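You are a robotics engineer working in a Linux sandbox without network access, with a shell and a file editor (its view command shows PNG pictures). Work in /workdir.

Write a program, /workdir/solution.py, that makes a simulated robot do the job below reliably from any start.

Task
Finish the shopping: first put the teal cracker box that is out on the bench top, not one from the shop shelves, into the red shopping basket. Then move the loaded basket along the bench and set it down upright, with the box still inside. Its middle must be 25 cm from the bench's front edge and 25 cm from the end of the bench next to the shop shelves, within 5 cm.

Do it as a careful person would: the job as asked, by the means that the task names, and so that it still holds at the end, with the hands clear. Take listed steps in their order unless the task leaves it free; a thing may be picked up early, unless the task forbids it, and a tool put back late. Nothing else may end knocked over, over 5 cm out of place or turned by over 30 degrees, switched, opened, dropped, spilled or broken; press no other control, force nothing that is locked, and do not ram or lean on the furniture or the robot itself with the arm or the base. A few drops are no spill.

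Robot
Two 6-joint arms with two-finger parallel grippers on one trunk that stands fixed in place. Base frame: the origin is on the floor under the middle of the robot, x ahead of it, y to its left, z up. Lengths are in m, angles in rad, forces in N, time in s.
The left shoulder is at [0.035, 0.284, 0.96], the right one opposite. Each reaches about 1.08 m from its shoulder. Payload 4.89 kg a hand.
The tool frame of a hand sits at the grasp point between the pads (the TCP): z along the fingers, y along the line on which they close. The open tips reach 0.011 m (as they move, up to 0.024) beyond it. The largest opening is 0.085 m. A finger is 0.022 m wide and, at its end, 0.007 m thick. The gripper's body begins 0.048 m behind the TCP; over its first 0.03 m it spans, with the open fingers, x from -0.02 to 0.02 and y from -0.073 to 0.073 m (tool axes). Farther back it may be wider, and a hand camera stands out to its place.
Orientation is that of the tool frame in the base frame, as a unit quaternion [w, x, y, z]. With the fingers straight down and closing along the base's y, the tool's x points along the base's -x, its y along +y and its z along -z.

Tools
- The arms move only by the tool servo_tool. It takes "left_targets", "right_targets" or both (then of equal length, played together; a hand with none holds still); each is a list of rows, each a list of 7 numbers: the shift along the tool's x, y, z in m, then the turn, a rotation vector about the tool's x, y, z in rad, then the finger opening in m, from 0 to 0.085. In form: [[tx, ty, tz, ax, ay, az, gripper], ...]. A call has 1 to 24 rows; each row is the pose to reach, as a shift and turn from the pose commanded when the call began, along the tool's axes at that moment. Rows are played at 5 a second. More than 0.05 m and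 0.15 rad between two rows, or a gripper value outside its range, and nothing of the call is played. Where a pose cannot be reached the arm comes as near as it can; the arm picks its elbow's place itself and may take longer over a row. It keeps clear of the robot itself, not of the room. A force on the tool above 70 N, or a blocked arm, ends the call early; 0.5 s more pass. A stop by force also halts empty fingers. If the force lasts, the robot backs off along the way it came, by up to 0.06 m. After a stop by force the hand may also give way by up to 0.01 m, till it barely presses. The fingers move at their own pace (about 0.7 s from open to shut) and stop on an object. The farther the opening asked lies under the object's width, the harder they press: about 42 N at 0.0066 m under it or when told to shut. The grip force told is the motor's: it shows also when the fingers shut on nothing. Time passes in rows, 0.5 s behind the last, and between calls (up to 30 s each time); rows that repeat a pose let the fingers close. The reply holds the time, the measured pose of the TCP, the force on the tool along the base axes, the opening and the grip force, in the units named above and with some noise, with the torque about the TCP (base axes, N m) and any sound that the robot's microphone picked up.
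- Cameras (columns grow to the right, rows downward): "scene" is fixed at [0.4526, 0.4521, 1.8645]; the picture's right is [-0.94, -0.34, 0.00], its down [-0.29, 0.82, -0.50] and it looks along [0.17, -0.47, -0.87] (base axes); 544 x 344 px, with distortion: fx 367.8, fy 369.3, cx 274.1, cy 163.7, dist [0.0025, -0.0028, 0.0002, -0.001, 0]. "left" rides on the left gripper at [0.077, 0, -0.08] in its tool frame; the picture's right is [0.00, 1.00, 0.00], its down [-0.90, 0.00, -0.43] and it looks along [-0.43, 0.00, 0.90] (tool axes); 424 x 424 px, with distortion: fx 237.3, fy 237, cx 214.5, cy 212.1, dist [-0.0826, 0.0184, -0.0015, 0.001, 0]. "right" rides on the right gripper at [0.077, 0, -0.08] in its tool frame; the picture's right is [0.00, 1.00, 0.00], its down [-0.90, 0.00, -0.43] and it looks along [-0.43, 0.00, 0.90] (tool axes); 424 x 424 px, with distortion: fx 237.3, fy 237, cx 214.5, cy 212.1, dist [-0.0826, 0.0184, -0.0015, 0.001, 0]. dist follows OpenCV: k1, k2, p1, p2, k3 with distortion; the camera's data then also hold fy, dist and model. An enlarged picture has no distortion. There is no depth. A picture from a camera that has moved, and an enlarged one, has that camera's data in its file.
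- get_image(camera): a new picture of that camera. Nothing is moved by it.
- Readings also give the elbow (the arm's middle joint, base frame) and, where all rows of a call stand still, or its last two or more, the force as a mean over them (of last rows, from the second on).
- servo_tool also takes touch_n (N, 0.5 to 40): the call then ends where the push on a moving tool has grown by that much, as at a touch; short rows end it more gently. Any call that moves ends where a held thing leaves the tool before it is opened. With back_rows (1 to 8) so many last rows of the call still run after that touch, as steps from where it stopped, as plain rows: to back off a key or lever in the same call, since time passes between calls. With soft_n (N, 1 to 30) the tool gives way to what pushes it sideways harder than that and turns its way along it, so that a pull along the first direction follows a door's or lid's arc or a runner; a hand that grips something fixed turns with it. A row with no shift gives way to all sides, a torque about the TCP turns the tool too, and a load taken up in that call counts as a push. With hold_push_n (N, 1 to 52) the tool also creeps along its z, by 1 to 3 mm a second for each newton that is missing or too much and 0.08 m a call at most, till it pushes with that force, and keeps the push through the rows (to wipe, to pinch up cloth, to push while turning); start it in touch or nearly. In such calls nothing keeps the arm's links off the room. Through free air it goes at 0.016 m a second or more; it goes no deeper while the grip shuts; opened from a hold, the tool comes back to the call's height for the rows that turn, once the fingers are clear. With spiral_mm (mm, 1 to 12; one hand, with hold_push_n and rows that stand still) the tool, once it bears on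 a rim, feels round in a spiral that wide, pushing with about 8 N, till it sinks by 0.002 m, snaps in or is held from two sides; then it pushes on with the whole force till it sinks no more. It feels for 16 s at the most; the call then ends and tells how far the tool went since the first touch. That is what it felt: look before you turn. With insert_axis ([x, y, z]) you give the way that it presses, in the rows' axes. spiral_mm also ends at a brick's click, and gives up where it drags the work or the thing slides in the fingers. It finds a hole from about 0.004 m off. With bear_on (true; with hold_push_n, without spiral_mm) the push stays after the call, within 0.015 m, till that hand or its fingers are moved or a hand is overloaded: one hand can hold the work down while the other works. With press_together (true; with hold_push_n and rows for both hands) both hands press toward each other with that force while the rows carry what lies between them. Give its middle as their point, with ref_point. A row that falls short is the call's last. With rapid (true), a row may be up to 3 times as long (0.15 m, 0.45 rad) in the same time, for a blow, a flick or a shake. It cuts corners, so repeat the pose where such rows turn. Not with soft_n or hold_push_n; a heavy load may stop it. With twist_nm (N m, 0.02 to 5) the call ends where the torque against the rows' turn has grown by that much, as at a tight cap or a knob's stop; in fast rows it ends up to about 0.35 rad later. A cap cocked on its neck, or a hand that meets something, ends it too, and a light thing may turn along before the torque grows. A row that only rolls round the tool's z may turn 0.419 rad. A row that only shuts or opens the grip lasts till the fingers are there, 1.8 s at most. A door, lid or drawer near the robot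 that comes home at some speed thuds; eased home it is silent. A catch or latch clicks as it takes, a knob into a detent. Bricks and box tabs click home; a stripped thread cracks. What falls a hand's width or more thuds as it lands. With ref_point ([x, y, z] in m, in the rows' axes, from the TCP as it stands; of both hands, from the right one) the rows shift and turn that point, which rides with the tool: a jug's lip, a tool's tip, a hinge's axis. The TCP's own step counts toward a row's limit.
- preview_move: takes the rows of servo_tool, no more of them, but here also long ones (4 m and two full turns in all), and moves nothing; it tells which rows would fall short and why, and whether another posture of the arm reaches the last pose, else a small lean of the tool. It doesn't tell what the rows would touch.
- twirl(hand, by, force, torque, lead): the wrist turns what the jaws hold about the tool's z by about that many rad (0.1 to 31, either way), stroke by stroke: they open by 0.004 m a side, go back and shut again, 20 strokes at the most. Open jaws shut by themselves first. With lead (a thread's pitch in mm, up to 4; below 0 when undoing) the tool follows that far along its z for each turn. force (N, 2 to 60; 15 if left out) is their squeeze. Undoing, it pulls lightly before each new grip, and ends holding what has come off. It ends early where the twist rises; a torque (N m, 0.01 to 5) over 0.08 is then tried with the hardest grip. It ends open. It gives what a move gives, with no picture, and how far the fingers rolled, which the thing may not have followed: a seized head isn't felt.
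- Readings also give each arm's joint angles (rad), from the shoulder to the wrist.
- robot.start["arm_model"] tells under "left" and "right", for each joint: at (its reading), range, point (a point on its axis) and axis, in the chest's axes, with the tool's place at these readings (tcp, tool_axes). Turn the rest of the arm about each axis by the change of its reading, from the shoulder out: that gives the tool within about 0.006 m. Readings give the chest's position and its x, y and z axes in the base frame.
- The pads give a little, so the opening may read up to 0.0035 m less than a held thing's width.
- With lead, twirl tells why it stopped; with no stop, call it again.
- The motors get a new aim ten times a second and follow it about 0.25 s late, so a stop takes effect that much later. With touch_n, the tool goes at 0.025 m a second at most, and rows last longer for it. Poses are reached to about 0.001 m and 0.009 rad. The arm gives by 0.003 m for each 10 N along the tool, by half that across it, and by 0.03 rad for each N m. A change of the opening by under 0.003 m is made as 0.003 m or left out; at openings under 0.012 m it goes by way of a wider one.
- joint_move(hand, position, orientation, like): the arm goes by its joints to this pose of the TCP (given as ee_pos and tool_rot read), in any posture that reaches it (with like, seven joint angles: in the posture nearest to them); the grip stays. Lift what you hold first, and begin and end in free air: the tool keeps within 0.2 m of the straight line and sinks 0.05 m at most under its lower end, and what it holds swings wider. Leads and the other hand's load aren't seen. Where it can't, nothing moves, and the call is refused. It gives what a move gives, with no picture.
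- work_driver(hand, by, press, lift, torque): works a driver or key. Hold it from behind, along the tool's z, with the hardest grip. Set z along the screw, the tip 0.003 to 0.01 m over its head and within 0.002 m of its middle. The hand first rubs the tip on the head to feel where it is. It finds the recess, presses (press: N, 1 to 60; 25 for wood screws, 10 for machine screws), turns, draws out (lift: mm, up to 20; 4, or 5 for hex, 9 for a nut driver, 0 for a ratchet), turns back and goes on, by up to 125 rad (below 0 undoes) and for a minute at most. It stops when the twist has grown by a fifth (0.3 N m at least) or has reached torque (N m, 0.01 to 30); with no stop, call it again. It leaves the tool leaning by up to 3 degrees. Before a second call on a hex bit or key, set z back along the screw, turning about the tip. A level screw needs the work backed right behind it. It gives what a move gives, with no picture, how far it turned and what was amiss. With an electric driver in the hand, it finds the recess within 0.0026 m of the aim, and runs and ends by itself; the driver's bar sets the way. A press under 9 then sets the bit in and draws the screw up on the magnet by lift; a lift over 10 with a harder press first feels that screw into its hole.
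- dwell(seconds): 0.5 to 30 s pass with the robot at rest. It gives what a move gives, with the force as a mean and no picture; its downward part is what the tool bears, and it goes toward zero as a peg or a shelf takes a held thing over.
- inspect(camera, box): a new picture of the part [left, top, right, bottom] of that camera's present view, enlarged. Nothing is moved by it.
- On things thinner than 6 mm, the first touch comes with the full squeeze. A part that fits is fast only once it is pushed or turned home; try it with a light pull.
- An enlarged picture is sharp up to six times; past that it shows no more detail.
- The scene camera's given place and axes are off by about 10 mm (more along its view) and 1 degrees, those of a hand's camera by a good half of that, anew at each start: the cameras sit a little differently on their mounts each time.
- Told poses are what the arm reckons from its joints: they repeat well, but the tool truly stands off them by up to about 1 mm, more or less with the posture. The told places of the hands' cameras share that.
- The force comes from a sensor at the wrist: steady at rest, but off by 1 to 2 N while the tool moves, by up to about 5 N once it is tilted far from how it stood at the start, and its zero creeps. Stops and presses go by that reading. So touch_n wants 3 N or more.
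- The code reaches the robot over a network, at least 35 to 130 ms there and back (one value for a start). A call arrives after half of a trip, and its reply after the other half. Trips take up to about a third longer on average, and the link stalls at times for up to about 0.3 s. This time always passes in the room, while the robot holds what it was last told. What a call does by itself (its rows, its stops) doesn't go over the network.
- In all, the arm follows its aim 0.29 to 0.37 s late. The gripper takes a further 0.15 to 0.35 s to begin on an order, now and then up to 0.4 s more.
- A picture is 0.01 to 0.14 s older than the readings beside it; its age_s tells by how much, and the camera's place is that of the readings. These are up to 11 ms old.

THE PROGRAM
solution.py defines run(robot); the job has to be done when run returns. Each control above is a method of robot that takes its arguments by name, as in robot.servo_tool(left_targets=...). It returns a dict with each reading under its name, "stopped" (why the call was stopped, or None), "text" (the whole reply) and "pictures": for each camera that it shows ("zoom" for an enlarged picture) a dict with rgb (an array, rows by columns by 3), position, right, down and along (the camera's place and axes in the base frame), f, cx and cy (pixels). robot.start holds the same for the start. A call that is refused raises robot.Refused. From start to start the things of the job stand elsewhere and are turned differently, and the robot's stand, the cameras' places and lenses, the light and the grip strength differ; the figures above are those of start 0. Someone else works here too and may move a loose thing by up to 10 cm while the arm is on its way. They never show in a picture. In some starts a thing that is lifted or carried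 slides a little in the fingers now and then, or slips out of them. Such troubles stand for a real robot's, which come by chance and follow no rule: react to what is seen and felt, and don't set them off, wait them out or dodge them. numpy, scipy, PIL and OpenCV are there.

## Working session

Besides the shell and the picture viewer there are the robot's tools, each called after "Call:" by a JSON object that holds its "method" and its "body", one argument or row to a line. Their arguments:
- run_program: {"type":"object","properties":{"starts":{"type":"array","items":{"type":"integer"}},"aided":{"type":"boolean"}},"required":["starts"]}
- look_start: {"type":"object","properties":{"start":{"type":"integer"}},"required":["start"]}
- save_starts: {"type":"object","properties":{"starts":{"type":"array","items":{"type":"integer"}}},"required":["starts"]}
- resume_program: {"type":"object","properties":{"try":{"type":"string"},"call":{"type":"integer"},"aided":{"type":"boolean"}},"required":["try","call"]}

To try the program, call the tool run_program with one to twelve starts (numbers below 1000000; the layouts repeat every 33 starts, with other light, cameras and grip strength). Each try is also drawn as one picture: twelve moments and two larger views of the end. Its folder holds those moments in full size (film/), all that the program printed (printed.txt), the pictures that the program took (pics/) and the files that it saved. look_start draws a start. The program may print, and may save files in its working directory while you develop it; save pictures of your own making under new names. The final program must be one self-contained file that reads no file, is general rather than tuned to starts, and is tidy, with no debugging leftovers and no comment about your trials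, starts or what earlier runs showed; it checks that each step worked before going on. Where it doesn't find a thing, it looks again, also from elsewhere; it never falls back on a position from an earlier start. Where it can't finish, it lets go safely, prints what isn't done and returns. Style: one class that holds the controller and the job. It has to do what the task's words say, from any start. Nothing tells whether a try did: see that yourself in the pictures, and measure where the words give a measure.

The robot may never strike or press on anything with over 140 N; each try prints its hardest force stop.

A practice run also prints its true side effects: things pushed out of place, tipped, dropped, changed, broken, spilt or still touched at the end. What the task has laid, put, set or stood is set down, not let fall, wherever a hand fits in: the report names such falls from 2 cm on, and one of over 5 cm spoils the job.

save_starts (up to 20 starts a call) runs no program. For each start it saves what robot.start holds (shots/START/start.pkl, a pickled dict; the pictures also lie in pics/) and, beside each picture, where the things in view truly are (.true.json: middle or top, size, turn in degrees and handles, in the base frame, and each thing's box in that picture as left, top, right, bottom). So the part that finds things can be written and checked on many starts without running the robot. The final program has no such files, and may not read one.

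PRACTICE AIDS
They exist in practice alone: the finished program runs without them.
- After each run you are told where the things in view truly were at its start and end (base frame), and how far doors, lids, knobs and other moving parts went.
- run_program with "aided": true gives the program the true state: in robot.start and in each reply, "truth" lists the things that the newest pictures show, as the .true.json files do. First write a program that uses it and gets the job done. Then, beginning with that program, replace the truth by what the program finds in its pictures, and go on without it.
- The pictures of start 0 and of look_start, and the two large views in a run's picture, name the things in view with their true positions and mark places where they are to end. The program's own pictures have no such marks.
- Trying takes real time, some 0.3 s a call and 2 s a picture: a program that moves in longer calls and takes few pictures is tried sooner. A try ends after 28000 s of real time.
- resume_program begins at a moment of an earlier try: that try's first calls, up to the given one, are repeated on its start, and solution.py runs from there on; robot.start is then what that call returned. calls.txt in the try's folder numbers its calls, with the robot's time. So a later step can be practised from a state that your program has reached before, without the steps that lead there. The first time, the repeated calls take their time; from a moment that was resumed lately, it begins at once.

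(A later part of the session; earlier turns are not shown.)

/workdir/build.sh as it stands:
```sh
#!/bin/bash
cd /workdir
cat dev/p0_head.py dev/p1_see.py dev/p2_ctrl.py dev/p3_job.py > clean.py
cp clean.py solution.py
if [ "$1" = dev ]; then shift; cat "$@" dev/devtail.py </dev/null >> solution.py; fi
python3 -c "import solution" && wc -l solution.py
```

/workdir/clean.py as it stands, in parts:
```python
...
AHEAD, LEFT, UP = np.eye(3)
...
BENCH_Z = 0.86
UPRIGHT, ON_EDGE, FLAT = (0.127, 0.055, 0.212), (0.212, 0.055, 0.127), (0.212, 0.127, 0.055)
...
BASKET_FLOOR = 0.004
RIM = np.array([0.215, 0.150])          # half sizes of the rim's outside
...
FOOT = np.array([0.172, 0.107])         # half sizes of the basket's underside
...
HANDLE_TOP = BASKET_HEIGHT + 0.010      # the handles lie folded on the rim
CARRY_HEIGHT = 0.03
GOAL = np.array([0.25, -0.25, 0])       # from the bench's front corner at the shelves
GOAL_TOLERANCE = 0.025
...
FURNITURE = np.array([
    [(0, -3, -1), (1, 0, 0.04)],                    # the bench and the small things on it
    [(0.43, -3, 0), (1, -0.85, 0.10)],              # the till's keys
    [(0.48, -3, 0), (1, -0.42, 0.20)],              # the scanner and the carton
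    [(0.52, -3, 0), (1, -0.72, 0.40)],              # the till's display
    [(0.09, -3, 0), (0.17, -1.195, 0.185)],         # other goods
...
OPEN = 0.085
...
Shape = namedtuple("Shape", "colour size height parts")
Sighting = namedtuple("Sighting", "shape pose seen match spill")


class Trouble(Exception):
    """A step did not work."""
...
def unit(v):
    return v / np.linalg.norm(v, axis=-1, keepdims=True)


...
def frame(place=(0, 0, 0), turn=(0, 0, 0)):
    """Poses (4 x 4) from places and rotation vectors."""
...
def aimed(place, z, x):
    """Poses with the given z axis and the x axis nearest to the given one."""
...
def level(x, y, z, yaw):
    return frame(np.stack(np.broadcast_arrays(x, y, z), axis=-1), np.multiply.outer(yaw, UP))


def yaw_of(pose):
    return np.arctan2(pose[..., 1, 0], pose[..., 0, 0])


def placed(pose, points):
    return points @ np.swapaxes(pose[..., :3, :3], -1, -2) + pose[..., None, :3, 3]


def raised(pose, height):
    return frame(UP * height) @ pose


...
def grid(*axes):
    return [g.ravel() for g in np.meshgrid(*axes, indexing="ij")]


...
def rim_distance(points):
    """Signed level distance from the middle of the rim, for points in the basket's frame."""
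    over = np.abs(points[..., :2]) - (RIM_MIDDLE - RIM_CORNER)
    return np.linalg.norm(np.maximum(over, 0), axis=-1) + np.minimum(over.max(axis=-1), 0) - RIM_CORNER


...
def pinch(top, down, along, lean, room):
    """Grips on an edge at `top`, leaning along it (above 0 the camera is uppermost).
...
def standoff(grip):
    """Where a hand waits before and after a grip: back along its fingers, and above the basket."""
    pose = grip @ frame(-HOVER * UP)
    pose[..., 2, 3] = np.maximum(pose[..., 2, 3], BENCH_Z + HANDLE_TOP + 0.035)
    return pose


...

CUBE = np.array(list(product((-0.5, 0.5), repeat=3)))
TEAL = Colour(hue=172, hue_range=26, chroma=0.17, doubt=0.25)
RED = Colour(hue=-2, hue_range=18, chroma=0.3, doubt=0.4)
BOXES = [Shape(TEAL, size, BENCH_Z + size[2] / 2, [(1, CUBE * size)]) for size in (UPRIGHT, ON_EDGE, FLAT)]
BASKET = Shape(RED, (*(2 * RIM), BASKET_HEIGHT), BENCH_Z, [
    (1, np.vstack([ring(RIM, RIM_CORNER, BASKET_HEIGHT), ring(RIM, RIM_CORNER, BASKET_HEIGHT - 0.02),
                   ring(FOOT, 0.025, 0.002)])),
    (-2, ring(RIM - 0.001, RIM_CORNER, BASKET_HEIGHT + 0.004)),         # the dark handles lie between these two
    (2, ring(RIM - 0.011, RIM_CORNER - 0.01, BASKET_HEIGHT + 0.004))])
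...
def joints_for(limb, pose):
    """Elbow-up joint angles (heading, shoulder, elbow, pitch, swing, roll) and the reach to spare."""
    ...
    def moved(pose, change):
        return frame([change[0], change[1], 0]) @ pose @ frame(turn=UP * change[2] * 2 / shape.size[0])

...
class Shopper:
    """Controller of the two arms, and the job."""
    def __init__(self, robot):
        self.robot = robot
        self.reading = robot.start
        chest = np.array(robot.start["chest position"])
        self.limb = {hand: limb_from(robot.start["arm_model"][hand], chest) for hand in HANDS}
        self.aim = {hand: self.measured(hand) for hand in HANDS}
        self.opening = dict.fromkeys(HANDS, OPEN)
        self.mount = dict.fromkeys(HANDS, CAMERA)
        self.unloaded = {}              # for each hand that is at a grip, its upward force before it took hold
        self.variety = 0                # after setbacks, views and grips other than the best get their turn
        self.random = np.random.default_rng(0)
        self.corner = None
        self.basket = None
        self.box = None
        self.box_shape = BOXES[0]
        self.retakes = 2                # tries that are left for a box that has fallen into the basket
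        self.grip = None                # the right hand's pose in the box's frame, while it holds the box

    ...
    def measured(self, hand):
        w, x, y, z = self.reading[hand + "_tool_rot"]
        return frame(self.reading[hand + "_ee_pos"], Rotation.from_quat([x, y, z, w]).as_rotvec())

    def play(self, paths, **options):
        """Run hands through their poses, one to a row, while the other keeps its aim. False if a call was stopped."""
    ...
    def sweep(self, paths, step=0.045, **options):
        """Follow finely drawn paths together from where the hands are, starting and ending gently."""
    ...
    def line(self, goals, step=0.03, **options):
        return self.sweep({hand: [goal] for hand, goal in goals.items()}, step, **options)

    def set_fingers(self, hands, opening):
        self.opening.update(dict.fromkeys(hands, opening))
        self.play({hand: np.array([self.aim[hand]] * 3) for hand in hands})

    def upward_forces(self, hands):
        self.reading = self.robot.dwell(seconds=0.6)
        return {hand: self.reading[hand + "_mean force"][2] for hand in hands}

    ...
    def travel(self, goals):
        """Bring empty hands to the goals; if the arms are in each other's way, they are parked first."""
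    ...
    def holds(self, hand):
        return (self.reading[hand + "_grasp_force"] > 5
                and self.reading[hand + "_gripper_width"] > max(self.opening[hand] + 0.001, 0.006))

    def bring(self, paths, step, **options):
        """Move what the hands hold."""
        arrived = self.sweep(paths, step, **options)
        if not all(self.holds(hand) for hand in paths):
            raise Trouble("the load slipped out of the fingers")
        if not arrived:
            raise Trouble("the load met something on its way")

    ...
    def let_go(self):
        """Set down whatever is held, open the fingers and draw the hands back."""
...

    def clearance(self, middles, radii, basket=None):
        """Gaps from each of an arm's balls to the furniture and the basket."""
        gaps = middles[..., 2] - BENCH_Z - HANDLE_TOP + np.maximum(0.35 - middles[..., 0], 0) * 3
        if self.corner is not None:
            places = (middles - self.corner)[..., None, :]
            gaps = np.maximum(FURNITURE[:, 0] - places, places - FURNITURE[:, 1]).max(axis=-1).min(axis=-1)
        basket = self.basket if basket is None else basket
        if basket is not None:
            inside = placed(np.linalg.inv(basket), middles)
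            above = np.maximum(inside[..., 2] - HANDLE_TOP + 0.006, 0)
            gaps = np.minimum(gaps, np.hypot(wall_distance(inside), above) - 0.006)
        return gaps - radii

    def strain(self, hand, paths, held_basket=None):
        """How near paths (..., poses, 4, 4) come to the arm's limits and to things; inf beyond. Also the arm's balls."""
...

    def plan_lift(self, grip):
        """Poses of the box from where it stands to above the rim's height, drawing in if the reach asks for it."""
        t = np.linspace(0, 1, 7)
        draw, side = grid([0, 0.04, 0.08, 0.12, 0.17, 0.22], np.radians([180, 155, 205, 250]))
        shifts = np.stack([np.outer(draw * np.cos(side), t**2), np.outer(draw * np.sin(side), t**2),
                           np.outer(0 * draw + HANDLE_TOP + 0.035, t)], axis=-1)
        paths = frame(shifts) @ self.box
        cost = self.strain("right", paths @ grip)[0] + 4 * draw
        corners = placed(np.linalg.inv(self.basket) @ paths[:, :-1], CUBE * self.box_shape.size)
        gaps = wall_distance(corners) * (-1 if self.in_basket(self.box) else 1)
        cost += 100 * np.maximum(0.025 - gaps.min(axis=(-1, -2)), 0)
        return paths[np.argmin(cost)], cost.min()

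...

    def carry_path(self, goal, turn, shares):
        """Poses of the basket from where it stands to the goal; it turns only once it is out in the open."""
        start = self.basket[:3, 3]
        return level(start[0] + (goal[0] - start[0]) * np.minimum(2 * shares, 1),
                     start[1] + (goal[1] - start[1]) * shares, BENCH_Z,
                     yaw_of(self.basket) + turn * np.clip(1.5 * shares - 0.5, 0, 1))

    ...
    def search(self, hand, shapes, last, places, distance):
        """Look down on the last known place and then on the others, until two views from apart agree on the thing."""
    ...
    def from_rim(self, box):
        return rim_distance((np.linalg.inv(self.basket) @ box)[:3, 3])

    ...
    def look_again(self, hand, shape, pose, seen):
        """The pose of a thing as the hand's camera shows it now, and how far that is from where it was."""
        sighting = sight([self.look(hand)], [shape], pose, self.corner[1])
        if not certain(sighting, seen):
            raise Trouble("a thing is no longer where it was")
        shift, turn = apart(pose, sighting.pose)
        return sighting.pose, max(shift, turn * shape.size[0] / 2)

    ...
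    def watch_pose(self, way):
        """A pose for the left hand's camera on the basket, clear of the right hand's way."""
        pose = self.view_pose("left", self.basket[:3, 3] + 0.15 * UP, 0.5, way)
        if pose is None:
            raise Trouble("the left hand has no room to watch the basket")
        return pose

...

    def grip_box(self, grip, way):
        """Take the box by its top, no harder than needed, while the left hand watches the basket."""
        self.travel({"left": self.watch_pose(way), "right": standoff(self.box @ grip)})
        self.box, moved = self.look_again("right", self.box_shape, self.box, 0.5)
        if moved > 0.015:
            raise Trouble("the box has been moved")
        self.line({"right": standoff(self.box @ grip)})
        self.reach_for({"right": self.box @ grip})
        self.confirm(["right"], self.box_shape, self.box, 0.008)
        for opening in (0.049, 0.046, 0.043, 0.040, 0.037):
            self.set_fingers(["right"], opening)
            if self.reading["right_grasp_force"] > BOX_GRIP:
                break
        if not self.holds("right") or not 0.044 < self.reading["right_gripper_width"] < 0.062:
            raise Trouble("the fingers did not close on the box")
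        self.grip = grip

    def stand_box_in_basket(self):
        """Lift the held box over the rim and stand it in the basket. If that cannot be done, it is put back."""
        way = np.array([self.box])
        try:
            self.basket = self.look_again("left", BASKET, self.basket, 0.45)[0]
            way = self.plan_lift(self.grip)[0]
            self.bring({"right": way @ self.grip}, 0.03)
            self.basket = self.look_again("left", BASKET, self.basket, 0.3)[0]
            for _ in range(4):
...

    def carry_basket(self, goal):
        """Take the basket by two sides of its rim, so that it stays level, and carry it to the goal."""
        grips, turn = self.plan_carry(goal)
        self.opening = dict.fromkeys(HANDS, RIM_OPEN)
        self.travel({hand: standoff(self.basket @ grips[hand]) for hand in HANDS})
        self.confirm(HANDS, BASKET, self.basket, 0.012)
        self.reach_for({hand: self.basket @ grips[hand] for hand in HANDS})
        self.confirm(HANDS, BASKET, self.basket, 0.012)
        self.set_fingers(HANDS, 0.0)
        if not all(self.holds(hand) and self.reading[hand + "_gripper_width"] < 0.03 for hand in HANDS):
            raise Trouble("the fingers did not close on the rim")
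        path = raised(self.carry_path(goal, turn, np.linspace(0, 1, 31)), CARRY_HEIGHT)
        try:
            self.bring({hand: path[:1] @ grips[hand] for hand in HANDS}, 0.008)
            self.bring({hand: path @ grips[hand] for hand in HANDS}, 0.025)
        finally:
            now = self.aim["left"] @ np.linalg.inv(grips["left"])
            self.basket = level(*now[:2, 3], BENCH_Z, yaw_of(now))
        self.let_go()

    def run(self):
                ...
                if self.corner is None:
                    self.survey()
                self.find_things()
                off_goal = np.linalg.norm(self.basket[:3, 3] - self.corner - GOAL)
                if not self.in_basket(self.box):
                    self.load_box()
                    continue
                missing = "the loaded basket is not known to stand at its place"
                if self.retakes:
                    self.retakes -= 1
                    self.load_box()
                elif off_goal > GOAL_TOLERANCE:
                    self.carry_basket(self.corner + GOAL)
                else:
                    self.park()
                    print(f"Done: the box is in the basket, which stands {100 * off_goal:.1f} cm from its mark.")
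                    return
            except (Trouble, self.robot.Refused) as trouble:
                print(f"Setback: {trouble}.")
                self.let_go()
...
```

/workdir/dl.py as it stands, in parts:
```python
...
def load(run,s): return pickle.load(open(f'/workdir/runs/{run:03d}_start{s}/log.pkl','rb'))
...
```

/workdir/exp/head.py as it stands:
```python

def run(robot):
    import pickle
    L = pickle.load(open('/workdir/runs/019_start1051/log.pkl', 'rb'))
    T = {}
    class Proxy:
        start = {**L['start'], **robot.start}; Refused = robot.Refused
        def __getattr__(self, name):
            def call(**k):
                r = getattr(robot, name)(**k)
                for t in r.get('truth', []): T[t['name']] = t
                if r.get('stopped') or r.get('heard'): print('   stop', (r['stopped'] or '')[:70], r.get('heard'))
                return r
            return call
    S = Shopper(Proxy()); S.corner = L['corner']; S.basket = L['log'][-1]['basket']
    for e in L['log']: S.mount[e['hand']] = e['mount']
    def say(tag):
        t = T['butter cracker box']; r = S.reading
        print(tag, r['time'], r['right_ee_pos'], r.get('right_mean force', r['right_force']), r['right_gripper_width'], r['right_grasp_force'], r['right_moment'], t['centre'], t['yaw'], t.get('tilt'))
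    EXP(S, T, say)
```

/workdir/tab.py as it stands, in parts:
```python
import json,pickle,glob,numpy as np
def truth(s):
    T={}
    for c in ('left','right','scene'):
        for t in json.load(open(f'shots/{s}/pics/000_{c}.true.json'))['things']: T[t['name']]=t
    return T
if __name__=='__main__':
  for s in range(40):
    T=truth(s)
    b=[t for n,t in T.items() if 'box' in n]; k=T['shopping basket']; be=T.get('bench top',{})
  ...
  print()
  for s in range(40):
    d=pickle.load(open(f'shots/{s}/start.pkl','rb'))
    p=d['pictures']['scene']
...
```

Call:
{"method": "resume_program", "body": {
  "try": "020_start1051",
  "call": 40,
  "aided": true
}}

```text
start 1051: the program ran to its end; ended at 121 s after 15 calls; force stops 0; side effects: cocoa is still touched; cocoa flap is still touched; picture: runs/021_start1051/film.png
truly, at the start (base frame, m): butter cracker box middle [0.664, -0.289, 0.966], turned 80.0 degrees; shopping basket middle [0.794, 0.064, 0.975], turned 78.0 degrees
truly, at the end (base frame, m): butter cracker box middle [0.678, -0.382, 0.888], turned 87.0 degrees; shopping basket middle [0.794, 0.064, 0.975], turned 78.0 degrees; bench top top [0.911, -0.325, 0.86], turned -90.0 degrees; ink pad lid middle [0.833, -0.525, 0.876], turned to -0.0 degrees (shut 0.0, open 180.0); coin middle [0.855, -0.435, 0.861], turned 110.0 degrees; ink pad middle [0.834, -0.525, 0.865], turned -90.0 degrees; cocoa cookie box middle [0.636, -0.635, 0.949], turned -93.0 degrees; shopping basket right handle middle [0.828, 0.222, 1.094], turned to 90.0 degrees (shut 90.0, open -12.0); shopping basket left handle middle [0.758, -0.094, 1.094], turned to 90.0 degrees (shut 90.0, open -12.0); stock card middle [0.875, -0.66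, 0.86], turned -93.0 degrees; cash drawer middle [0.667, -0.18, 0.749], slid to 0.0 (shut 0.0, open 0.27); cash key middle [0.995, -0.446, 0.915], slid to -0.0 (shut 0.0, open 0.003); total key middle [0.995, -0.408, 0.915], slid to -0.0 (shut 0.0, open 0.003); no sale key middle [0.995, -0.37, 0.915], slid to -0.0 (shut 0.0, open 0.003); clear key middle [0.995, -0.332, 0.915], slid to -0.0 (shut 0.0, open 0.003); void key middle [0.995, -0.294, 0.915], slid to -0.0 (shut 0.0, open 0.003)
truly, parts that move: shopping basket right handle turns from 90 (shut) to -12 (open) degrees: 90 at the start, 90 to 90 on the way, 90 at the end; shopping basket left handle turns from 90 (shut) to -12 (open) degrees: 90 at the start, 90 to 90 on the way, 90 at the end; flap turns from 0 (shut) to 170 (open) degrees: -0 at the start, -0 to -0 on the way, -0 at the end; clear key slides from 0 (shut) to 3 (open) mm: -0 at the start, -0 to -0 on the way, -0 at the end; void key slides from 0 (shut) to 3 (open) mm: -0 at the start, -0 to -0 on the way, -0 at the end; no sale key slides from 0 (shut) to 3 (open) mm: -0 at the start, -0 to -0 on the way, -0 at the end; total key slides from 0 (shut) to 3 (open) mm: -0 at the start, -0 to -0 on the way, -0 at the end; cash key slides from 0 (shut) to 3 (open) mm: -0 at the start, -0 to -0 on the way, -0 at the end
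beside 99.7 [0.6803, -0.3155, 0.9192] [0.23, 0.28, 0.0] 0.0851 0.1 [0.678, -0.354, 0.888] 87.0 90
pushed 101.4 [0.6793, -0.3309, 0.9193] [0.1, 2.7, 0.5] 0.0851 0.0 [0.678, -0.356, 0.888] 87.0 90
   stop stopped in row 6 (right hand): the force on the tool changed by as muc None
pressed 104.4 [0.6793, -0.3317, 0.9128] [0.29, 0.38, 0.75] 0.0851 0.1 [0.678, -0.357, 0.888] 87.0 90
   stop stopped in row 3 (right hand): the held thing left the tool; the comma None
shut 107.9 [0.679, -0.3312, 0.9144] [0.51, 1.64, 2.19] 0.0794 0.6 [0.677, -0.364, 0.887] 87.0 90
rolled 12 110.4 [0.6782, -0.346, 0.9196] [0.0, 3.7, 6.1] 0.0806 5.5 [0.678, -0.371, 0.886] 87.0 90
time: 110.4
left_ee_pos: [0.6851, 0.1631, 1.3109]
left_tool_rot: [-0.03, -0.684, 0.689, -0.238]
left_force: [1.2, 0.9, 0.0]
left_moment: [-0.08, 0.12, -0.07]
left_gripper_width: 0.0851
left_grasp_force: 0.2
left_joint angles: [0.061, 0.232, 0.0, 1.031, 1.595, 1.213, 1.684]
left_elbow: [0.1571, 0.4069, 1.3742]
right_ee_pos: [0.6782, -0.346, 0.9196]
right_tool_rot: [-0.001, 0.023, 0.998, -0.053]
right_force: [0.0, 3.7, 6.1]
right_moment: [-0.5, 0.05, 0.0]
right_gripper_width: 0.0806
right_grasp_force: 5.5
right_joint angles: [-0.056, 0.412, 0.0, 1.663, 2.075, 1.677, -0.01]
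right_elbow: [0.2301, 
   stop stopped in row 6 (right hand): the held thing left the tool; the comma None
rolled 24 112.3 [0.6779, -0.3609, 0.9259] [-1.9, -0.4, 5.4] 0.0779 1.8 [0.678, -0.379, 0.887] 87.0 90
rolled 36 114.8 [0.6768, -0.3777, 0.9269] [0.2, 0.9, 3.1] 0.0817 0.3 [0.678, -0.379, 0.887] 87.0 90
rolled 48 116.8 [0.6761, -0.3945, 0.9274] [-1.2, 2.8, 4.3] 0.0817 0.0 [0.678, -0.379, 0.887] 87.0 90
rolled 60 118.7 [0.6754, -0.4112, 0.9299] [-0.3, 4.3, 6.2] 0.0806 0.1 [0.678, -0.382, 0.887] 87.0 90
rolled 72 120.6 [0.6758, -0.4307, 0.9402] [0.8, 8.3, 16.4] 0.0794 0.1 [0.678, -0.382, 0.888] 87.0 90
```

```bash
cd /workdir; sed -i "s/r\['right_grasp_force'\], t\['centre'\]/r['right_grasp_force'], r['right_moment'], t['centre']/" exp/head.py; cat > exp/e2.py <<'E'

def EXP(S, T, say):
    box = level(0.678, -0.354, BENCH_Z + 0.0275, np.radians(-3))
    edge = box @ level(0, 0.0635, 0.0275, -np.pi / 2)
    lean = np.radians(20)
    z = np.array([np.sin(lean), 0, -np.cos(lean)]); n = np.array([np.cos(lean), 0, np.sin(lean)])
    tool = aimed(-UP * OPEN * np.sin(lean) + n * OPEN / 2 - 0.011 * z, z, -LEFT)
    P = lambda du, dz: edge @ frame([du, 0, dz]) @ tool
    S.line({'right': P(-0.012, 0.06)}); S.line({'right': P(-0.012, 0.006)}); S.upward_forces(['right']); say('beside')
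    S.line({'right': P(0.004, 0.006)}, 0.005); say('pushed')
    S.line({'right': P(0.004, -0.003)}, 0.004); S.upward_forces(['right']); say('pressed')
    S.set_fingers(['right'], 0.078); S.upward_forces(['right']); say('shut')
    S.set_fingers(['right'], 0.074); S.upward_forces(['right']); say('shut')
    pivot = edge @ frame([0.135, 0, -0.055])
    for k in range(6):
        start = S.measured('right'); S.aim['right'] = start
        a = np.radians(np.linspace(0, 6, 5)[1:])
        path = pivot @ frame(np.outer(a, [0.015, 0, 0]), np.outer(a, LEFT)) @ np.linalg.inv(pivot) @ start
        pivot = pivot @ frame([0.015 * a[-1], 0, 0])
        S.play({'right': path}, hold_push_n=8, insert_axis=(start[:3, :3].T @ -UP).tolist()); say('rolled %d' % (6 * k + 6))
E
cat clean.py exp/head.py exp/e2.py > solution.py
```

```text
(no output)
```

Call:
{"method": "resume_program", "body": {
  "try": "020_start1051",
  "call": 40,
  "aided": true
}}

```text
start 1051: the program ran to its end; ended at 122 s after 17 calls; force stops 0; side effects: butter is still touched; picture: runs/022_start1051/film.png
truly, at the start (base frame, m): butter cracker box middle [0.664, -0.289, 0.966], turned 80.0 degrees; shopping basket middle [0.794, 0.064, 0.975], turned 78.0 degrees
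truly, at the end (base frame, m): butter cracker box middle [0.677, -0.389, 0.887], turned 87.0 degrees; shopping basket middle [0.794, 0.064, 0.975], turned 78.0 degrees; bench top top [0.911, -0.325, 0.86], turned -90.0 degrees; ink pad lid middle [0.833, -0.525, 0.876], turned to -0.0 degrees (shut 0.0, open 180.0); shopping basket right handle middle [0.828, 0.222, 1.094], turned to 90.0 degrees (shut 90.0, open -12.0); ink pad middle [0.834, -0.525, 0.865], turned -90.0 degrees; cash drawer middle [0.667, -0.18, 0.749], slid to 0.0 (shut 0.0, open 0.27); shopping basket left handle middle [0.758, -0.094, 1.094], turned to 90.0 degrees (shut 90.0, open -12.0); no sale key middle [0.995, -0.37, 0.915], slid to -0.0 (shut 0.0, open 0.003); total key middle [0.995, -0.408, 0.915], slid to -0.0 (shut 0.0, open 0.003); clear key middle [0.995, -0.332, 0.915], slid to -0.0 (shut 0.0, open 0.003); cash key middle [0.995, -0.446, 0.915], slid to -0.0 (shut 0.0, open 0.003); void key middle [0.995, -0.294, 0.915], slid to -0.0 (shut 0.0, open 0.003); five dollar bill middle [0.925, -0.15, 0.86], its own corners [[0.887, -0.075, 0.86], [0.897, -0.23, 0.86], [0.963, -0.226, 0.86], [0.952, -0.07, 0.861]], 100% lying open; stock card middle [0.875, -0.66, 0.86], turned -93.0 degrees; 0 key middle [1.041, -0.292, 0.915], slid to -0.0 (shut 0.0, open 0.003)
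truly, parts that move: ink pad lid turns from 0 (shut) to 180 (open) degrees: -0 at the start, -0 to -0 on the way, -0 at the end; flap turns from 0 (shut) to 170 (open) degrees: -0 at the start, -0 to -0 on the way, -0 at the end; shopping basket right handle turns from 90 (shut) to -12 (open) degrees: 90 at the start, 90 to 90 on the way, 90 at the end; cash drawer slides from 0 (shut) to 270 (open) mm: 0 at the start, 0 to 0 on the way, 0 at the end; shopping basket left handle turns from 90 (shut) to -12 (open) degrees: 90 at the start, 90 to 90 on the way, 90 at the end; no sale key slides from 0 (shut) to 3 (open) mm: -0 at the start, -0 to -0 on the way, -0 at the end; clear key slides from 0 (shut) to 3 (open) mm: -0 at the start, -0 to -0 on the way, -0 at the end; total key slides from 0 (shut) to 3 (open) mm: -0 at the start, -0 to -0 on the way, -0 at the end
beside 99.7 [0.6803, -0.3148, 0.917] [0.43, 0.62, -0.01] 0.0851 0.1 [-0.09, 0.06, 0.0] [0.678, -0.354, 0.888] 87.0 90
pushed 101.3 [0.6795, -0.3299, 0.9171] [0.2, 2.5, 0.9] 0.0851 0.1 [-0.01, 0.06, -0.01] [0.678, -0.357, 0.888] 87.0 90
pressed 104.1 [0.6792, -0.3298, 0.909] [-0.02, 1.07, 2.68] 0.0851 0.2 [-0.17, 0.06, -0.05] [0.678, -0.357, 0.887] 87.0 90
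   stop stopped in row 3 (right hand): the held thing left the tool; the comma None
shut 107.6 [0.6791, -0.3294, 0.9118] [0.6, 1.86, 3.23] 0.0787 1.2 [-0.25, 0.04, -0.02] [0.678, -0.364, 0.887] 87.0 90
shut 110.6 [0.6788, -0.3293, 0.9125] [-0.29, 1.84, 5.79] 0.0756 2.5 [-0.33, 0.08, -0.06] [0.678, -0.364, 0.887] 87.0 90
rolled 6 112.9 [0.6789, -0.3363, 0.9162] [-0.6, 2.4, 6.9] 0.0756 5.3 [-0.38, 0.1, -0.02] [0.678, -0.368, 0.886] 87.0 90
rolled 12 114.4 [0.6785, -0.3436, 0.9184] [0.9, 3.9, 6.9] 0.0764 6.7 [-0.44, 0.02, 0.01] [0.678, -0.373, 0.886] 87.0 90
rolled 18 116.5 [0.6785, -0.3517, 0.9212] [1.4, 3.8, 7.2] 0.0764 9.4 [-0.61, 0.08, 0.0] [0.678, -0.379, 0.886] 87.0 90
rolled 24 118.6 [0.6781, -0.3598, 0.9238] [0.3, 4.3, 7.7] 0.0783 13.4 [-0.83, 0.0, 0.04] [0.678, -0.385, 0.887] 87.0 90
   stop stopped in row 4 (right hand): the held thing left the tool; the comma None
rolled 30 120.1 [0.6776, -0.3667, 0.9254] [-1.4, 1.3, 4.1] 0.0768 1.0 [-0.13, 0.0, -0.05] [0.677, -0.389, 0.887] 87.0 90
rolled 36 121.6 [0.6776, -0.3745, 0.9251] [-0.8, 1.4, 2.6] 0.0745 0.1 [-0.16, 0.06, -0.01] [0.677, -0.389, 0.887] 87.0 90
```

```bash
cd /workdir; mkdir -p old/v1 && cp dev/p*.py old/v1/ && python3 - <<'E'
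import re
p=open('dev/p0_head.py').read()
p=p.replace("""CARRY_HEIGHT = 0.03
""","""BASKET_LIFT = 0.03                      # things are carried low, so that they have not far to fall
BOX_LIFT = 0.05
RIM_GAP = 0.045                         # the box keeps this far from the rim as it goes up and over
""")
p=p.replace('''def yaw_of(pose):''','''def glide(start, end, turn, count):
    """Level poses along straight lines, turning by the given angles."""
    shares = np.linspace(0, 1, count)
    places = start[..., None, :3, 3] + (end - start)[..., None, :3, 3] * shares[:, None]
    return level(*np.moveaxis(places, -1, 0), yaw_of(start)[..., None] + np.multiply.outer(turn, shares))


def yaw_of(pose):''')
p=p.replace('''CUBE = np.array(list(product((-0.5, 0.5), repeat=3)))
''','''CUBE = np.array(list(product((-0.5, 0.5), repeat=3)))
GIRTH = np.array(list(product(np.linspace(-0.5, 0.5, 5), (-0.5, 0.5), [-0.3])))     # points round a box's sides
''')
open('dev/p0_head.py','w').write(p)

p=open('dev/p2_ctrl.py').read()
a=p.index('    def plan_lift(self, grip):'); b=p.index('    def carry_path(self')
p=p[:a]+'''    def beside_basket(self, poses, gap):
        """Poses of the box, pushed away from the basket's middle until they keep that gap to its rim."""
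        away = unit((poses - self.basket)[..., :3, 3] * [1, 1, 0])
        for _ in range(4):
            sides = placed(np.linalg.inv(self.basket) @ poses, GIRTH * self.box_shape.size)
            poses = frame(away * np.maximum(gap - rim_distance(sides).min(axis=-1, keepdims=True), 0)) @ poses
        return poses

    def plan_approaches(self, turns):
        """Ways of the box, low over the bench, to several places beside the basket for each turn; and their costs."""
        start = raised(self.box, BOX_LIFT)
        bearings = np.radians(np.arange(-165, -44, 15))
        x, y = self.basket[:2, 3:] + 0.2 * np.array([np.cos(bearings), np.sin(bearings)])
        ends = self.beside_basket(level(x, y, start[2, 3], yaw_of(start) + turns[:, None]), RIM_GAP)
        ways = self.beside_basket(glide(start, ends, turns[:, None], 7), 0.025)
        gaps = self.furniture_gaps(placed(ways, GIRTH * self.box_shape.size)).min(axis=(-1, -2))
        from_edge = ways[..., 0, 3] - self.corner[0]
        length = np.linalg.norm(np.diff(ways[..., :3, 3], axis=-2), axis=-1).sum(axis=-1)
        return ways, (0.06 * np.abs(turns[:, None]) + 0.5 * length + 100 * np.maximum(0.025 - gaps, 0)
                      + 6 * np.maximum(0.17 - from_edge[..., -1], 0) + 50 * np.maximum(0.04 - from_edge.min(axis=-1), 0))

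    def plan_drops(self, grip, yaws):
        """For each yaw of the held box: its pose above the basket, its pose on the basket's floor, and the cost."""
        size = self.box_shape.size
        yaws = yaws - yaw_of(self.basket)
        extent = np.stack([np.abs(np.cos(yaws)), np.abs(np.sin(yaws))], axis=-1)
        extent = (extent * size[0] + extent[:, ::-1] * size[1]) / 2
        shares = np.stack(grid(*[[0, -0.5, 0.5, -1, 1]] * 2), axis=-1)
        spots, cost = [], 0
        for room, height, weight in ((RIM - 0.055, HANDLE_TOP + 0.035, 2), (FOOT - 0.03, BASKET_FLOOR, 8)):
            xy = (room - extent)[:, None] * shares
            poses = self.basket @ level(xy[..., 0], xy[..., 1], height + size[2] / 2, yaws[:, None])
            costs = self.strain("right", (poses @ grip)[:, :, None])[0] + weight * np.linalg.norm(xy, axis=-1)
            spots.append(poses[np.arange(len(yaws)), np.argmin(costs, axis=1)])
            cost = cost + np.where(np.all(extent < room, axis=-1), costs.min(axis=1), np.inf)
        return *spots, cost

    def plan_loading(self):
        """A grip across the box's top, leaning as the reach asks, and the box's way into the basket; or None."""
        turns = np.radians(np.arange(-150, 151, 15))
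        approaches, approach_costs = self.plan_approaches(turns)
        tops = raised(approaches[:, :, -1], HANDLE_TOP + RIM_GAP - BOX_LIFT)
        best = (np.inf, None)
        for lean, side in product(np.radians([0, 15, 25, 35, 45, -15]), (1, -1)):
            grip = pinch(UP * self.box_shape.size[2] / 2, -UP, side * AHEAD, lean, 0.028)
            cost = self.strain("right", np.linspace(standoff(self.box @ grip), self.box @ grip, 5))[0] + 1.2 * lean**2
            if cost >= best[0]:
                continue
            overs, downs, drop_costs = self.plan_drops(grip, yaw_of(self.box) + turns)
            crossings = glide(tops, overs[:, None], 0, 3)
            ways = np.concatenate([np.broadcast_to(self.box, tops.shape)[:, :, None], approaches, crossings], axis=2)
            costs = (cost + approach_costs + drop_costs[:, None] + self.strain("right", ways @ grip)[0]
                     + np.linalg.norm((overs[:, None] - tops)[..., :3, 3], axis=-1))
            turn, place = np.unravel_index(np.argmin(costs), costs.shape)
            if costs[turn, place] < best[0]:
                best = (costs[turn, place], Loading(grip, approaches[turn, place], crossings[turn, place], downs[turn]))
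        return best[1]

'''+p[b:]
p=p.replace('''    def clearance(self, middles, radii, basket=None):
        """Gaps from each of an arm's balls to the furniture and the basket."""
        gaps = middles[..., 2] - BENCH_Z - HANDLE_TOP + np.maximum(0.35 - middles[..., 0], 0) * 3
        if self.corner is not None:
            places = (middles - self.corner)[..., None, :]
            gaps = np.maximum(FURNITURE[:, 0] - places, places - FURNITURE[:, 1]).max(axis=-1).min(axis=-1)
''','''    def furniture_gaps(self, points):
        """Gaps from points to the furniture; until the bench is found, to all that lies below the basket's height."""
        if self.corner is None:
            return points[..., 2] - BENCH_Z - HANDLE_TOP + np.maximum(0.35 - points[..., 0], 0) * 3
        places = (points - self.corner)[..., None, :]
        return np.maximum(FURNITURE[:, 0] - places, places - FURNITURE[:, 1]).max(axis=-1).min(axis=-1)

    def clearance(self, middles, radii, basket=None):
        """Gaps from each of an arm's balls to the furniture and the basket."""
        gaps = self.furniture_gaps(middles)
''')
p=p.replace('CARRY_HEIGHT','BASKET_LIFT')
p=p.replace("""        self.retakes = 2                # tries that are left for a box that has fallen into the basket
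""","")
open('dev/p2_ctrl.py','w').write(p)
p=open('dev/p0_head.py').read()
p=p.replace('''Sighting = namedtuple("Sighting", "shape pose seen match spill")
''','''Sighting = namedtuple("Sighting", "shape pose seen match spill")
Loading = namedtuple("Loading", "grip approach crossing down")
''')
open('dev/p0_head.py','w').write(p)

p=open('dev/p3_job.py').read()
p=p.replace('CARRY_HEIGHT','BASKET_LIFT')
a=p.index('    def stand_box_in_basket(self):'); b=p.index('    def carry_basket(self')
p=p[:a]+'''    def basket_moved(self):
        self.basket, moved = self.look_again("left", BASKET, self.basket, 0.3)
        return moved > 0.02

    def lower_box(self, down):
        """Lower the held box from above the basket to its floor, following the basket if that has been moved."""
        for _ in range(3):
            if not self.basket_moved():
                self.bring({"right": [raised(down, 0.06) @ self.grip]}, 0.04)
                self.box = down
                return
            (over,), (down,), (cost,) = self.plan_drops(self.grip, yaw_of(down[None]))
            if not np.isfinite(cost):
                break
            self.travel({"left": self.watch_pose(np.array([over, down]) @ self.grip)})
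            self.bring({"right": [over @ self.grip]}, 0.03)
        raise Trouble("the basket does not stay within reach")

    def stand_box_in_basket(self, plan):
        """Carry the held box to the basket, lift it over the rim and stand it inside, or else back on the bench."""
        try:
            self.bring({"right": plan.approach @ self.grip}, 0.03)
            if self.basket_moved():
                raise Trouble("the basket has been moved")
            self.bring({"right": plan.crossing @ self.grip}, 0.047)
            self.lower_box(plan.down)
        except Trouble:
            self.box = self.aim["right"] @ np.linalg.inv(self.grip)
            if self.holds("right") and self.box[2, 3] > plan.approach[-1, 2, 3] + 0.02:
                above = raised(self.box, plan.crossing[-1, 2, 3] - self.box[2, 3])
                back = self.beside_basket(np.array([plan.crossing[0], plan.approach[-1]]), RIM_GAP)
                self.sweep({"right": np.array([above, *back]) @ self.grip}, 0.03)
                self.box = back[-1]
            raise
        self.let_go()

    def load_box(self):
        """Put the box into the basket; where the basket stands in the hand's way, it is set aside a little first."""
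        if self.box_shape.size == FLAT:
            raise Trouble("the box lies flat and is too wide for the fingers")
        plan = self.plan_loading()
        if plan is not None:
            self.grip_box(plan)
            self.stand_box_in_basket(plan)
        elif self.from_rim(self.box) < 0.12:
            self.carry_basket(self.basket[:3, 3] + 0.06 * LEFT)
        else:
            raise Trouble("the hand cannot get at the box")

'''+p[b:]
p=p.replace('''    def grip_box(self, grip, way):
        """Take the box by its top, no harder than needed, while the left hand watches the basket."""
''','''    def grip_box(self, plan):
        """Take the box by its top, no harder than needed, while the left hand watches the basket."""
        grip, way = plan.grip, np.array([*plan.approach[::3], *plan.crossing, plan.down]) @ plan.grip
''')
p=p.replace('''        self.grip = grip

''','''        self.grip = grip
        if self.basket_moved():
            raise Trouble("the basket has been moved")

''')
p=p.replace('''                if self.retakes:
                    self.retakes -= 1
                    self.load_box()
                elif off_goal > GOAL_TOLERANCE:''','''                if off_goal > GOAL_TOLERANCE:''')
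open('dev/p3_job.py','w').write(p)
E
./build.sh dev; cat > tplan.py <<'E'
import sys,time,pickle
exec(open('clean.py').read())
from tab import truth
class Rb: pass
TOPS={15:[.861,-.325],17:[.861,-.325],23:[.861,-.275],24:[.911,-.375]}
def setup(s,rng=None):
    r=Rb(); r.start=pickle.load(open(f'shots/{s}/start.pkl','rb')); S=Shopper(r); T=truth(s)
    b=T.get('bench top',{'top':TOPS.get(s)})['top']
    S.corner=np.array([b[0]-.401,b[1]+.975,.86])
    k=T['shopping basket'];S.basket=level(*k['centre'][:2],.86,np.radians(k['yaw']))
    k=T['butter cracker box'];S.box=level(*k['centre'],np.radians(k['yaw']))
    return S
def one(s):
    S=setup(s);t=time.time()
    P=S.plan_loading(); t1=time.time()-t
    if P is None: return f"{s} none"
    rel=lambda Q:(np.linalg.inv(S.basket)@Q)[:2,3].round(2)
    way=np.array([S.box,*P.approach,*P.crossing,P.down]); sp=joints_for(S.limb['right'],way@P.grip)[1]
    S.watch_pose(way[1:]@P.grip)
    d=(P.approach[-1]-S.basket)[:2,3]
    gaps=S.furniture_gaps(placed(P.approach,GIRTH*S.box_shape.size)).min()
    return (f"{s:2d} lean {np.degrees(np.arccos(-P.grip[2,2])):.0f} turn {np.degrees(np.unwrap(yaw_of(way))[-1]-yaw_of(way[0])):4.0f} low {np.linalg.norm(np.diff(P.approach[:,:2,3],axis=0),axis=1).sum():.2f} "
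      f"bear {np.degrees(np.arctan2(d[1],d[0])):.0f} edge {P.approach[-1,0,3]-S.corner[0]:.2f} yaw {np.degrees(yaw_of(P.down))%180:3.0f} cross {np.linalg.norm((P.crossing[-1]-P.crossing[0])[:2,3]):.2f} over {rel(P.crossing[-1])} down {rel(P.down)} spare {sp.min():.3f} gap {gaps:.3f} t {t1:.1f}")
if __name__=='__main__':
    from multiprocessing import Pool
    for o in Pool(2).map(one,range(33)): print(o)
E
python3 tplan.py
```

```text
1051 solution.py
 0 lean 45 turn   30 low 0.11 bear -105 edge 0.21 yaw  64 cross 0.28 over [-0.05  0.04] down [-0.  0.] spare 0.063 gap 0.052 t 1.0
 1 lean 15 turn   60 low 0.23 bear -75 edge 0.23 yaw  33 cross 0.18 over [ 0.12 -0.03] down [0.   0.01] spare 0.057 gap 0.052 t 0.9
 2 lean 25 turn  -30 low 0.02 bear -90 edge 0.15 yaw  53 cross 0.27 over [-0.05  0.03] down [ 0. -0.] spare 0.062 gap 0.052 t 1.0
 3 lean 25 turn  -15 low 0.13 bear -105 edge 0.17 yaw  64 cross 0.24 over [0.11 0.03] down [0. 0.] spare 0.066 gap 0.052 t 0.9
 4 lean 35 turn   15 low 0.03 bear -105 edge 0.20 yaw  65 cross 0.24 over [ 0.09 -0.04] down [0. 0.] spare 0.056 gap 0.052 t 1.0
 5 lean 45 turn   45 low 0.17 bear -120 edge 0.17 yaw  47 cross 0.25 over [ 0.09 -0.03] down [0. 0.] spare 0.053 gap 0.052 t 1.1
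 6 lean 15 turn  -15 low 0.06 bear -90 edge 0.17 yaw  76 cross 0.25 over [-0.06 -0.01] down [0. 0.] spare 0.062 gap 0.052 t 0.8
 7 lean 35 turn   30 low 0.18 bear -105 edge 0.20 yaw  67 cross 0.23 over [-0.09  0.02] down [-0.  0.] spare 0.061 gap 0.052 t 1.2
 8 lean 35 turn  -30 low 0.15 bear -105 edge 0.21 yaw  60 cross 0.23 over [0.1  0.03] down [ 0. -0.] spare 0.048 gap 0.052 t 0.6
 9 lean 45 turn   60 low 0.17 bear -90 edge 0.21 yaw  70 cross 0.25 over [ 0.09 -0.03] down [0. 0.] spare 0.059 gap 0.052 t 0.7
10 lean 25 turn  -45 low 0.11 bear -90 edge 0.16 yaw  54 cross 0.28 over [-0.05  0.04] down [0. 0.] spare 0.067 gap 0.052 t 0.7
11 lean 15 turn   45 low 0.09 bear -105 edge 0.17 yaw 158 cross 0.22 over [-0.09 -0.03] down [0. 0.] spare 0.062 gap 0.037 t 0.7
12 lean 15 turn  -15 low 0.19 bear -75 edge 0.24 yaw  45 cross 0.32 over [-0.   -0.01] down [-0.  0.] spare 0.060 gap 0.029 t 0.7
13 lean 35 turn  -90 low 0.34 bear -90 edge 0.20 yaw  69 cross 0.29 over [-0.12 -0.03] down [0. 0.] spare 0.059 gap 0.052 t 0.4
14 lean 35 turn   15 low 0.29 bear -105 edge 0.20 yaw  59 cross 0.23 over [0.1  0.03] down [0. 0.] spare 0.064 gap 0.052 t 0.9
15 lean 35 turn  -60 low 0.11 bear -105 edge 0.18 yaw  66 cross 0.26 over [ 0.11 -0.  ] down [0. 0.] spare 0.069 gap 0.052 t 0.9
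16 lean 15 turn   15 low 0.22 bear -105 edge 0.23 yaw 177 cross 0.16 over [0.09 0.06] down [0. 0.] spare 0.064 gap 0.040 t 0.3
17 lean 15 turn  -15 low 0.14 bear -90 edge 0.17 yaw  34 cross 0.24 over [0.09 0.03] down [0. 0.] spare 0.060 gap 0.052 t 0.6
18 lean 35 turn  -15 low 0.27 bear -90 edge 0.18 yaw  66 cross 0.23 over [-0.09  0.04] down [0. 0.] spare 0.052 gap 0.052 t 0.9
19 lean 25 turn   30 low 0.05 bear -105 edge 0.19 yaw  43 cross 0.25 over [0.09 0.  ] down [0. 0.] spare 0.081 gap 0.052 t 0.8
20 lean 25 turn  -30 low 0.26 bear -105 edge 0.16 yaw  61 cross 0.23 over [0.1  0.03] down [-0.  0.] spare 0.061 gap 0.029 t 0.8
21 lean 0 turn   15 low 0.26 bear -90 edge 0.17 yaw 112 cross 0.23 over [ 0.09 -0.05] down [ 0. -0.] spare 0.065 gap -0.001 t 0.8
22 lean 45 turn  -30 low 0.10 bear -90 edge 0.23 yaw  66 cross 0.26 over [-0.09  0.03] down [0. 0.] spare 0.068 gap 0.052 t 1.1
23 lean 15 turn   15 low 0.03 bear -105 edge 0.20 yaw  18 cross 0.16 over [0.1  0.06] down [ 0. -0.] spare 0.036 gap 0.052 t 0.3
24 lean 15 turn  -30 low 0.08 bear -90 edge 0.18 yaw  19 cross 0.24 over [0.09 0.02] down [ 0. -0.] spare 0.061 gap 0.052 t 1.0
25 lean 35 turn  -45 low 0.43 bear -135 edge 0.05 yaw  53 cross 0.25 over [ 0.09 -0.02] down [-0.  0.] spare 0.063 gap 0.017 t 0.6
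26 lean 15 turn   15 low 0.17 bear -90 edge 0.20 yaw   1 cross 0.21 over [-0.09 -0.03] down [-0.  0.] spare 0.061 gap 0.052 t 0.6
27 lean 15 turn   30 low 0.18 bear -90 edge 0.23 yaw  25 cross 0.20 over [-0.11  0.01] down [ 0. -0.] spare 0.060 gap 0.052 t 0.9
28 lean 35 turn  -30 low 0.06 bear -105 edge 0.20 yaw  50 cross 0.23 over [-0.09  0.04] down [-0.  0.] spare 0.053 gap 0.052 t 1.0
29 lean 15 turn   -0 low 0.02 bear -75 edge 0.21 yaw  30 cross 0.32 over [0. 0.] down [0. 0.] spare 0.076 gap 0.052 t 0.7
30 lean 15 turn   60 low 0.12 bear -75 edge 0.22 yaw  29 cross 0.32 over [0. 0.] down [0. 0.] spare 0.088 gap 0.050 t 0.8
31 lean 15 turn  -15 low 0.15 bear -90 edge 0.17 yaw  17 cross 0.23 over [-0.09 -0.04] down [0. 0.] spare 0.058 gap 0.052 t 0.9
32 lean 25 turn  -90 low 0.09 bear -90 edge 0.19 yaw  68 cross 0.28 over [-0.05  0.04] down [0. 0.] spare 0.063 gap 0.052 t 1.0
```

```bash
cd /workdir; python3 - <<'E'
from tplan import *
for s in range(33):
    T=truth(s)
    if 'cocoa cookie box' in T: print(s,T['cocoa cookie box']); break
for s in (21,25,12,20):
    S=setup(s);P=S.plan_loading()
    print(s,(S.box[:3,3]-S.corner).round(3),np.degrees(yaw_of(S.box)),(S.basket[:3,3]-S.corner).round(3))
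    print((P.approach[:,:2,3]-S.corner[:2]).round(2).tolist(),S.furniture_gaps(placed(P.approach,GIRTH*S.box_shape.size)).min(-1).round(3))
print(sorted((setup(s).box[:3,3]-setup(s).corner).round(2).tolist()[:2] for s in range(33)))
E
```

```text
21 [ 0.056 -1.176  0.106] 97.0 [ 0.169 -0.616  0.   ]
[[0.06, -1.18], [0.07, -1.14], [0.09, -1.1], [0.11, -1.06], [0.13, -1.02], [0.15, -0.98], [0.17, -0.94]] [-0.001  0.     0.03   0.052  0.052  0.052  0.052]
25 [ 0.037 -1.242  0.106] -82.0 [ 0.296 -0.571  0.   ]
[[0.04, -1.24], [0.04, -1.17], [0.04, -1.1], [0.05, -1.03], [0.05, -0.96], [0.05, -0.88], [0.05, -0.81]] [0.017 0.022 0.03  0.052 0.052 0.052 0.052]
12 [ 0.207 -1.111  0.106] -119.99999999999999 [ 0.161 -0.623  0.   ]
[[0.21, -1.11], [0.21, -1.08], [0.22, -1.05], [0.22, -1.02], [0.23, -0.99], [0.24, -0.96], [0.24, -0.93]] [0.029 0.046 0.052 0.052 0.052 0.052 0.052]
20 [ 0.087 -1.103  0.106] -89.00000000000001 [ 0.241 -0.566  0.   ]
[[0.09, -1.1], [0.1, -1.06], [0.11, -1.02], [0.13, -0.98], [0.14, -0.94], [0.15, -0.9], [0.16, -0.85]] [0.029 0.052 0.052 0.052 0.052 0.052 0.052]
[[0.04, -1.24], [0.05, -1.07], [0.05, -0.96], [0.06, -1.18], [0.07, -1.04], [0.07, -1.03], [0.09, -1.11], [0.09, -1.1], [0.09, -0.99], [0.11, -0.94], [0.11, -0.89], [0.12, -1.1], [0.12, -0.91], [0.13, -1.07], [0.14, -1.09], [0.14, -0.98], [0.14, -0.97], [0.15, -1.01], [0.15, -0.94], [0.16, -1.09], [0.16, -0.92], [0.17, -0.97], [0.18, -1.09], [0.18, -1.07], [0.19, -0.93], [0.2, -1.13], [0.2, -1.03], [0.21, -1.11], [0.23, -0.9], [0.23, -0.88], [0.27, -0.93], [0.28, -0.9], [0.34, -0.93]]
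```

```bash
cd /workdir; python3 - <<'E'
p=open('dev/p0_head.py').read()
a=p.index('def glide('); b=p.index('def yaw_of(')
p=p[:a]+'''def glide(start, end, turn, along, inward):
    """Level poses between two, at these shares of the way along the bench and of the rest of the way and the turn."""
    shares = np.stack([inward, along, inward], axis=-1)
    places = start[..., None, :3, 3] + (end - start)[..., None, :3, 3] * shares
    return level(*np.moveaxis(places, -1, 0), yaw_of(start)[..., None] + turn * inward)


'''+p[b:]
open('dev/p0_head.py','w').write(p)
p=open('dev/p2_ctrl.py').read()
a=p.index('        bearings = np.radians(np.arange(-165'); b=p.index('    def plan_drops(')
p=p[:a]+'''        bearings, bends = grid(np.radians(np.arange(-150, -59, 15)), [1, 2.5])
        x, y = self.basket[:2, 3:] + 0.2 * np.array([np.cos(bearings), np.sin(bearings)])
        ends = self.beside_basket(level(x, y, start[2, 3], yaw_of(start) + turns[:, None]), RIM_GAP)
        along, inward = np.broadcast_arrays(np.linspace(0, 1, 9), np.linspace(0, 1, 9)**bends[:, None])
        ways = self.beside_basket(glide(start, ends, turns[:, None, None], along, inward), 0.025)
        gaps = self.furniture_gaps(placed(ways, GIRTH * self.box_shape.size)).min(axis=-1)
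        from_edge = ways[..., 0, 3] - self.corner[0]
        length = np.linalg.norm(np.diff(ways[..., :3, 3], axis=-2), axis=-1).sum(axis=-1)
        risk = np.sum(40 * np.maximum(0.03 - gaps, 0) + 20 * np.maximum(0.04 - from_edge, 0), axis=-1)
        return ways, risk + 6 * np.maximum(0.17 - from_edge[..., -1], 0) + 0.5 * length + 0.06 * np.abs(turns[:, None])

'''+p[b:]
p=p.replace('''            crossings = glide(tops, overs[:, None], 0, 3)
''','''            crossings = np.linspace(tops, overs[:, None], 3, axis=2)
''')
open('dev/p2_ctrl.py','w').write(p)
# glide is used once: fold it into the planner
p=open('dev/p0_head.py').read()
a=p.index('def glide('); b=p.index('def yaw_of(')
open('dev/p0_head.py','w').write(p[:a]+p[b:])
p=open('dev/p2_ctrl.py').read()
p=p.replace('''        along, inward = np.broadcast_arrays(np.linspace(0, 1, 9), np.linspace(0, 1, 9)**bends[:, None])
        ways = self.beside_basket(glide(start, ends, turns[:, None, None], along, inward), 0.025)
''','''        shifts, shares = (ends - start)[..., 3:], np.linspace(0, 1, 9)
        late = shares**bends[:, None]           # a bent way goes along the bench first, and inward and round later
        ways = self.beside_basket(level(start[0, 3] + shifts[..., 0, :] * late, start[1, 3] + shifts[..., 1, :] * shares,
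                                        start[2, 3], yaw_of(start) + turns[:, None, None] * late), 0.025)
''')
open('dev/p2_ctrl.py','w').write(p)
E
./build.sh dev; python3 tplan.py | cut -c1-150 | sed -n '9p;12,14p;21,22p;26p'; python3 - <<'E'
from dl import *
# how far single watch views differ from the estimate before them
import re
d=[]
for f in glob.glob('runs/01[239]_*/say.txt'):
    last=None
    for l in open(f):
        m=re.search(r'bas \(\[([-\d.]+), ([-\d.]+), 0.86\], (-?\d+)\)',l)
        if not m: continue
        p=np.array(m.groups(),float)
        if 'look_again' in l and last is not None: d.append((max(np.hypot(*(p-last)[:2]),abs(np.radians((p[2]-last[2]+90)%180-90))*.215),f))
        last=p
print(len(d),[(round(a,3),f[5:18]) for a,f in sorted(d)[-8:]])
E
```

```text
1047 solution.py
 8 lean 35 turn  -30 low 0.15 bear -105 edge 0.21 yaw  60 cross 0.23 over [0.1  0.03] down [ 0. -0.] spare 0.048 gap 0.052 t 1.0
11 lean 15 turn   45 low 0.09 bear -105 edge 0.17 yaw 158 cross 0.22 over [-0.09 -0.03] down [0. 0.] spare 0.062 gap 0.037 t 1.0
12 lean 15 turn  -15 low 0.19 bear -75 edge 0.24 yaw  45 cross 0.32 over [-0.   -0.01] down [-0.  0.] spare 0.060 gap 0.029 t 1.0
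13 lean 35 turn  -90 low 0.34 bear -90 edge 0.20 yaw  69 cross 0.29 over [-0.12 -0.03] down [0. 0.] spare 0.059 gap 0.052 t 0.5
20 lean 25 turn  -30 low 0.26 bear -105 edge 0.16 yaw  61 cross 0.23 over [0.1  0.03] down [-0.  0.] spare 0.061 gap 0.029 t 1.4
21 lean 15 turn -135 low 0.25 bear -105 edge 0.08 yaw 142 cross 0.27 over [ 0.05 -0.03] down [ 0. -0.] spare 0.060 gap -0.001 t 1.5
25 lean 35 turn  -45 low 0.43 bear -135 edge 0.05 yaw  53 cross 0.25 over [ 0.09 -0.02] down [-0.  0.] spare 0.063 gap 0.017 t 0.8
102 [(np.float64(0.0), '019_start1054'), (np.float64(0.0), '019_start1054'), (np.float64(0.0), '019_start1054'), (np.float64(0.0), '019_start1054'), (np.float64(0.0), '019_start1057'), (np.float64(0.0), '019_start1057'), (np.float64(0.0), '019_start1057'), (np.float64(0.0), '019_start1057')]
```

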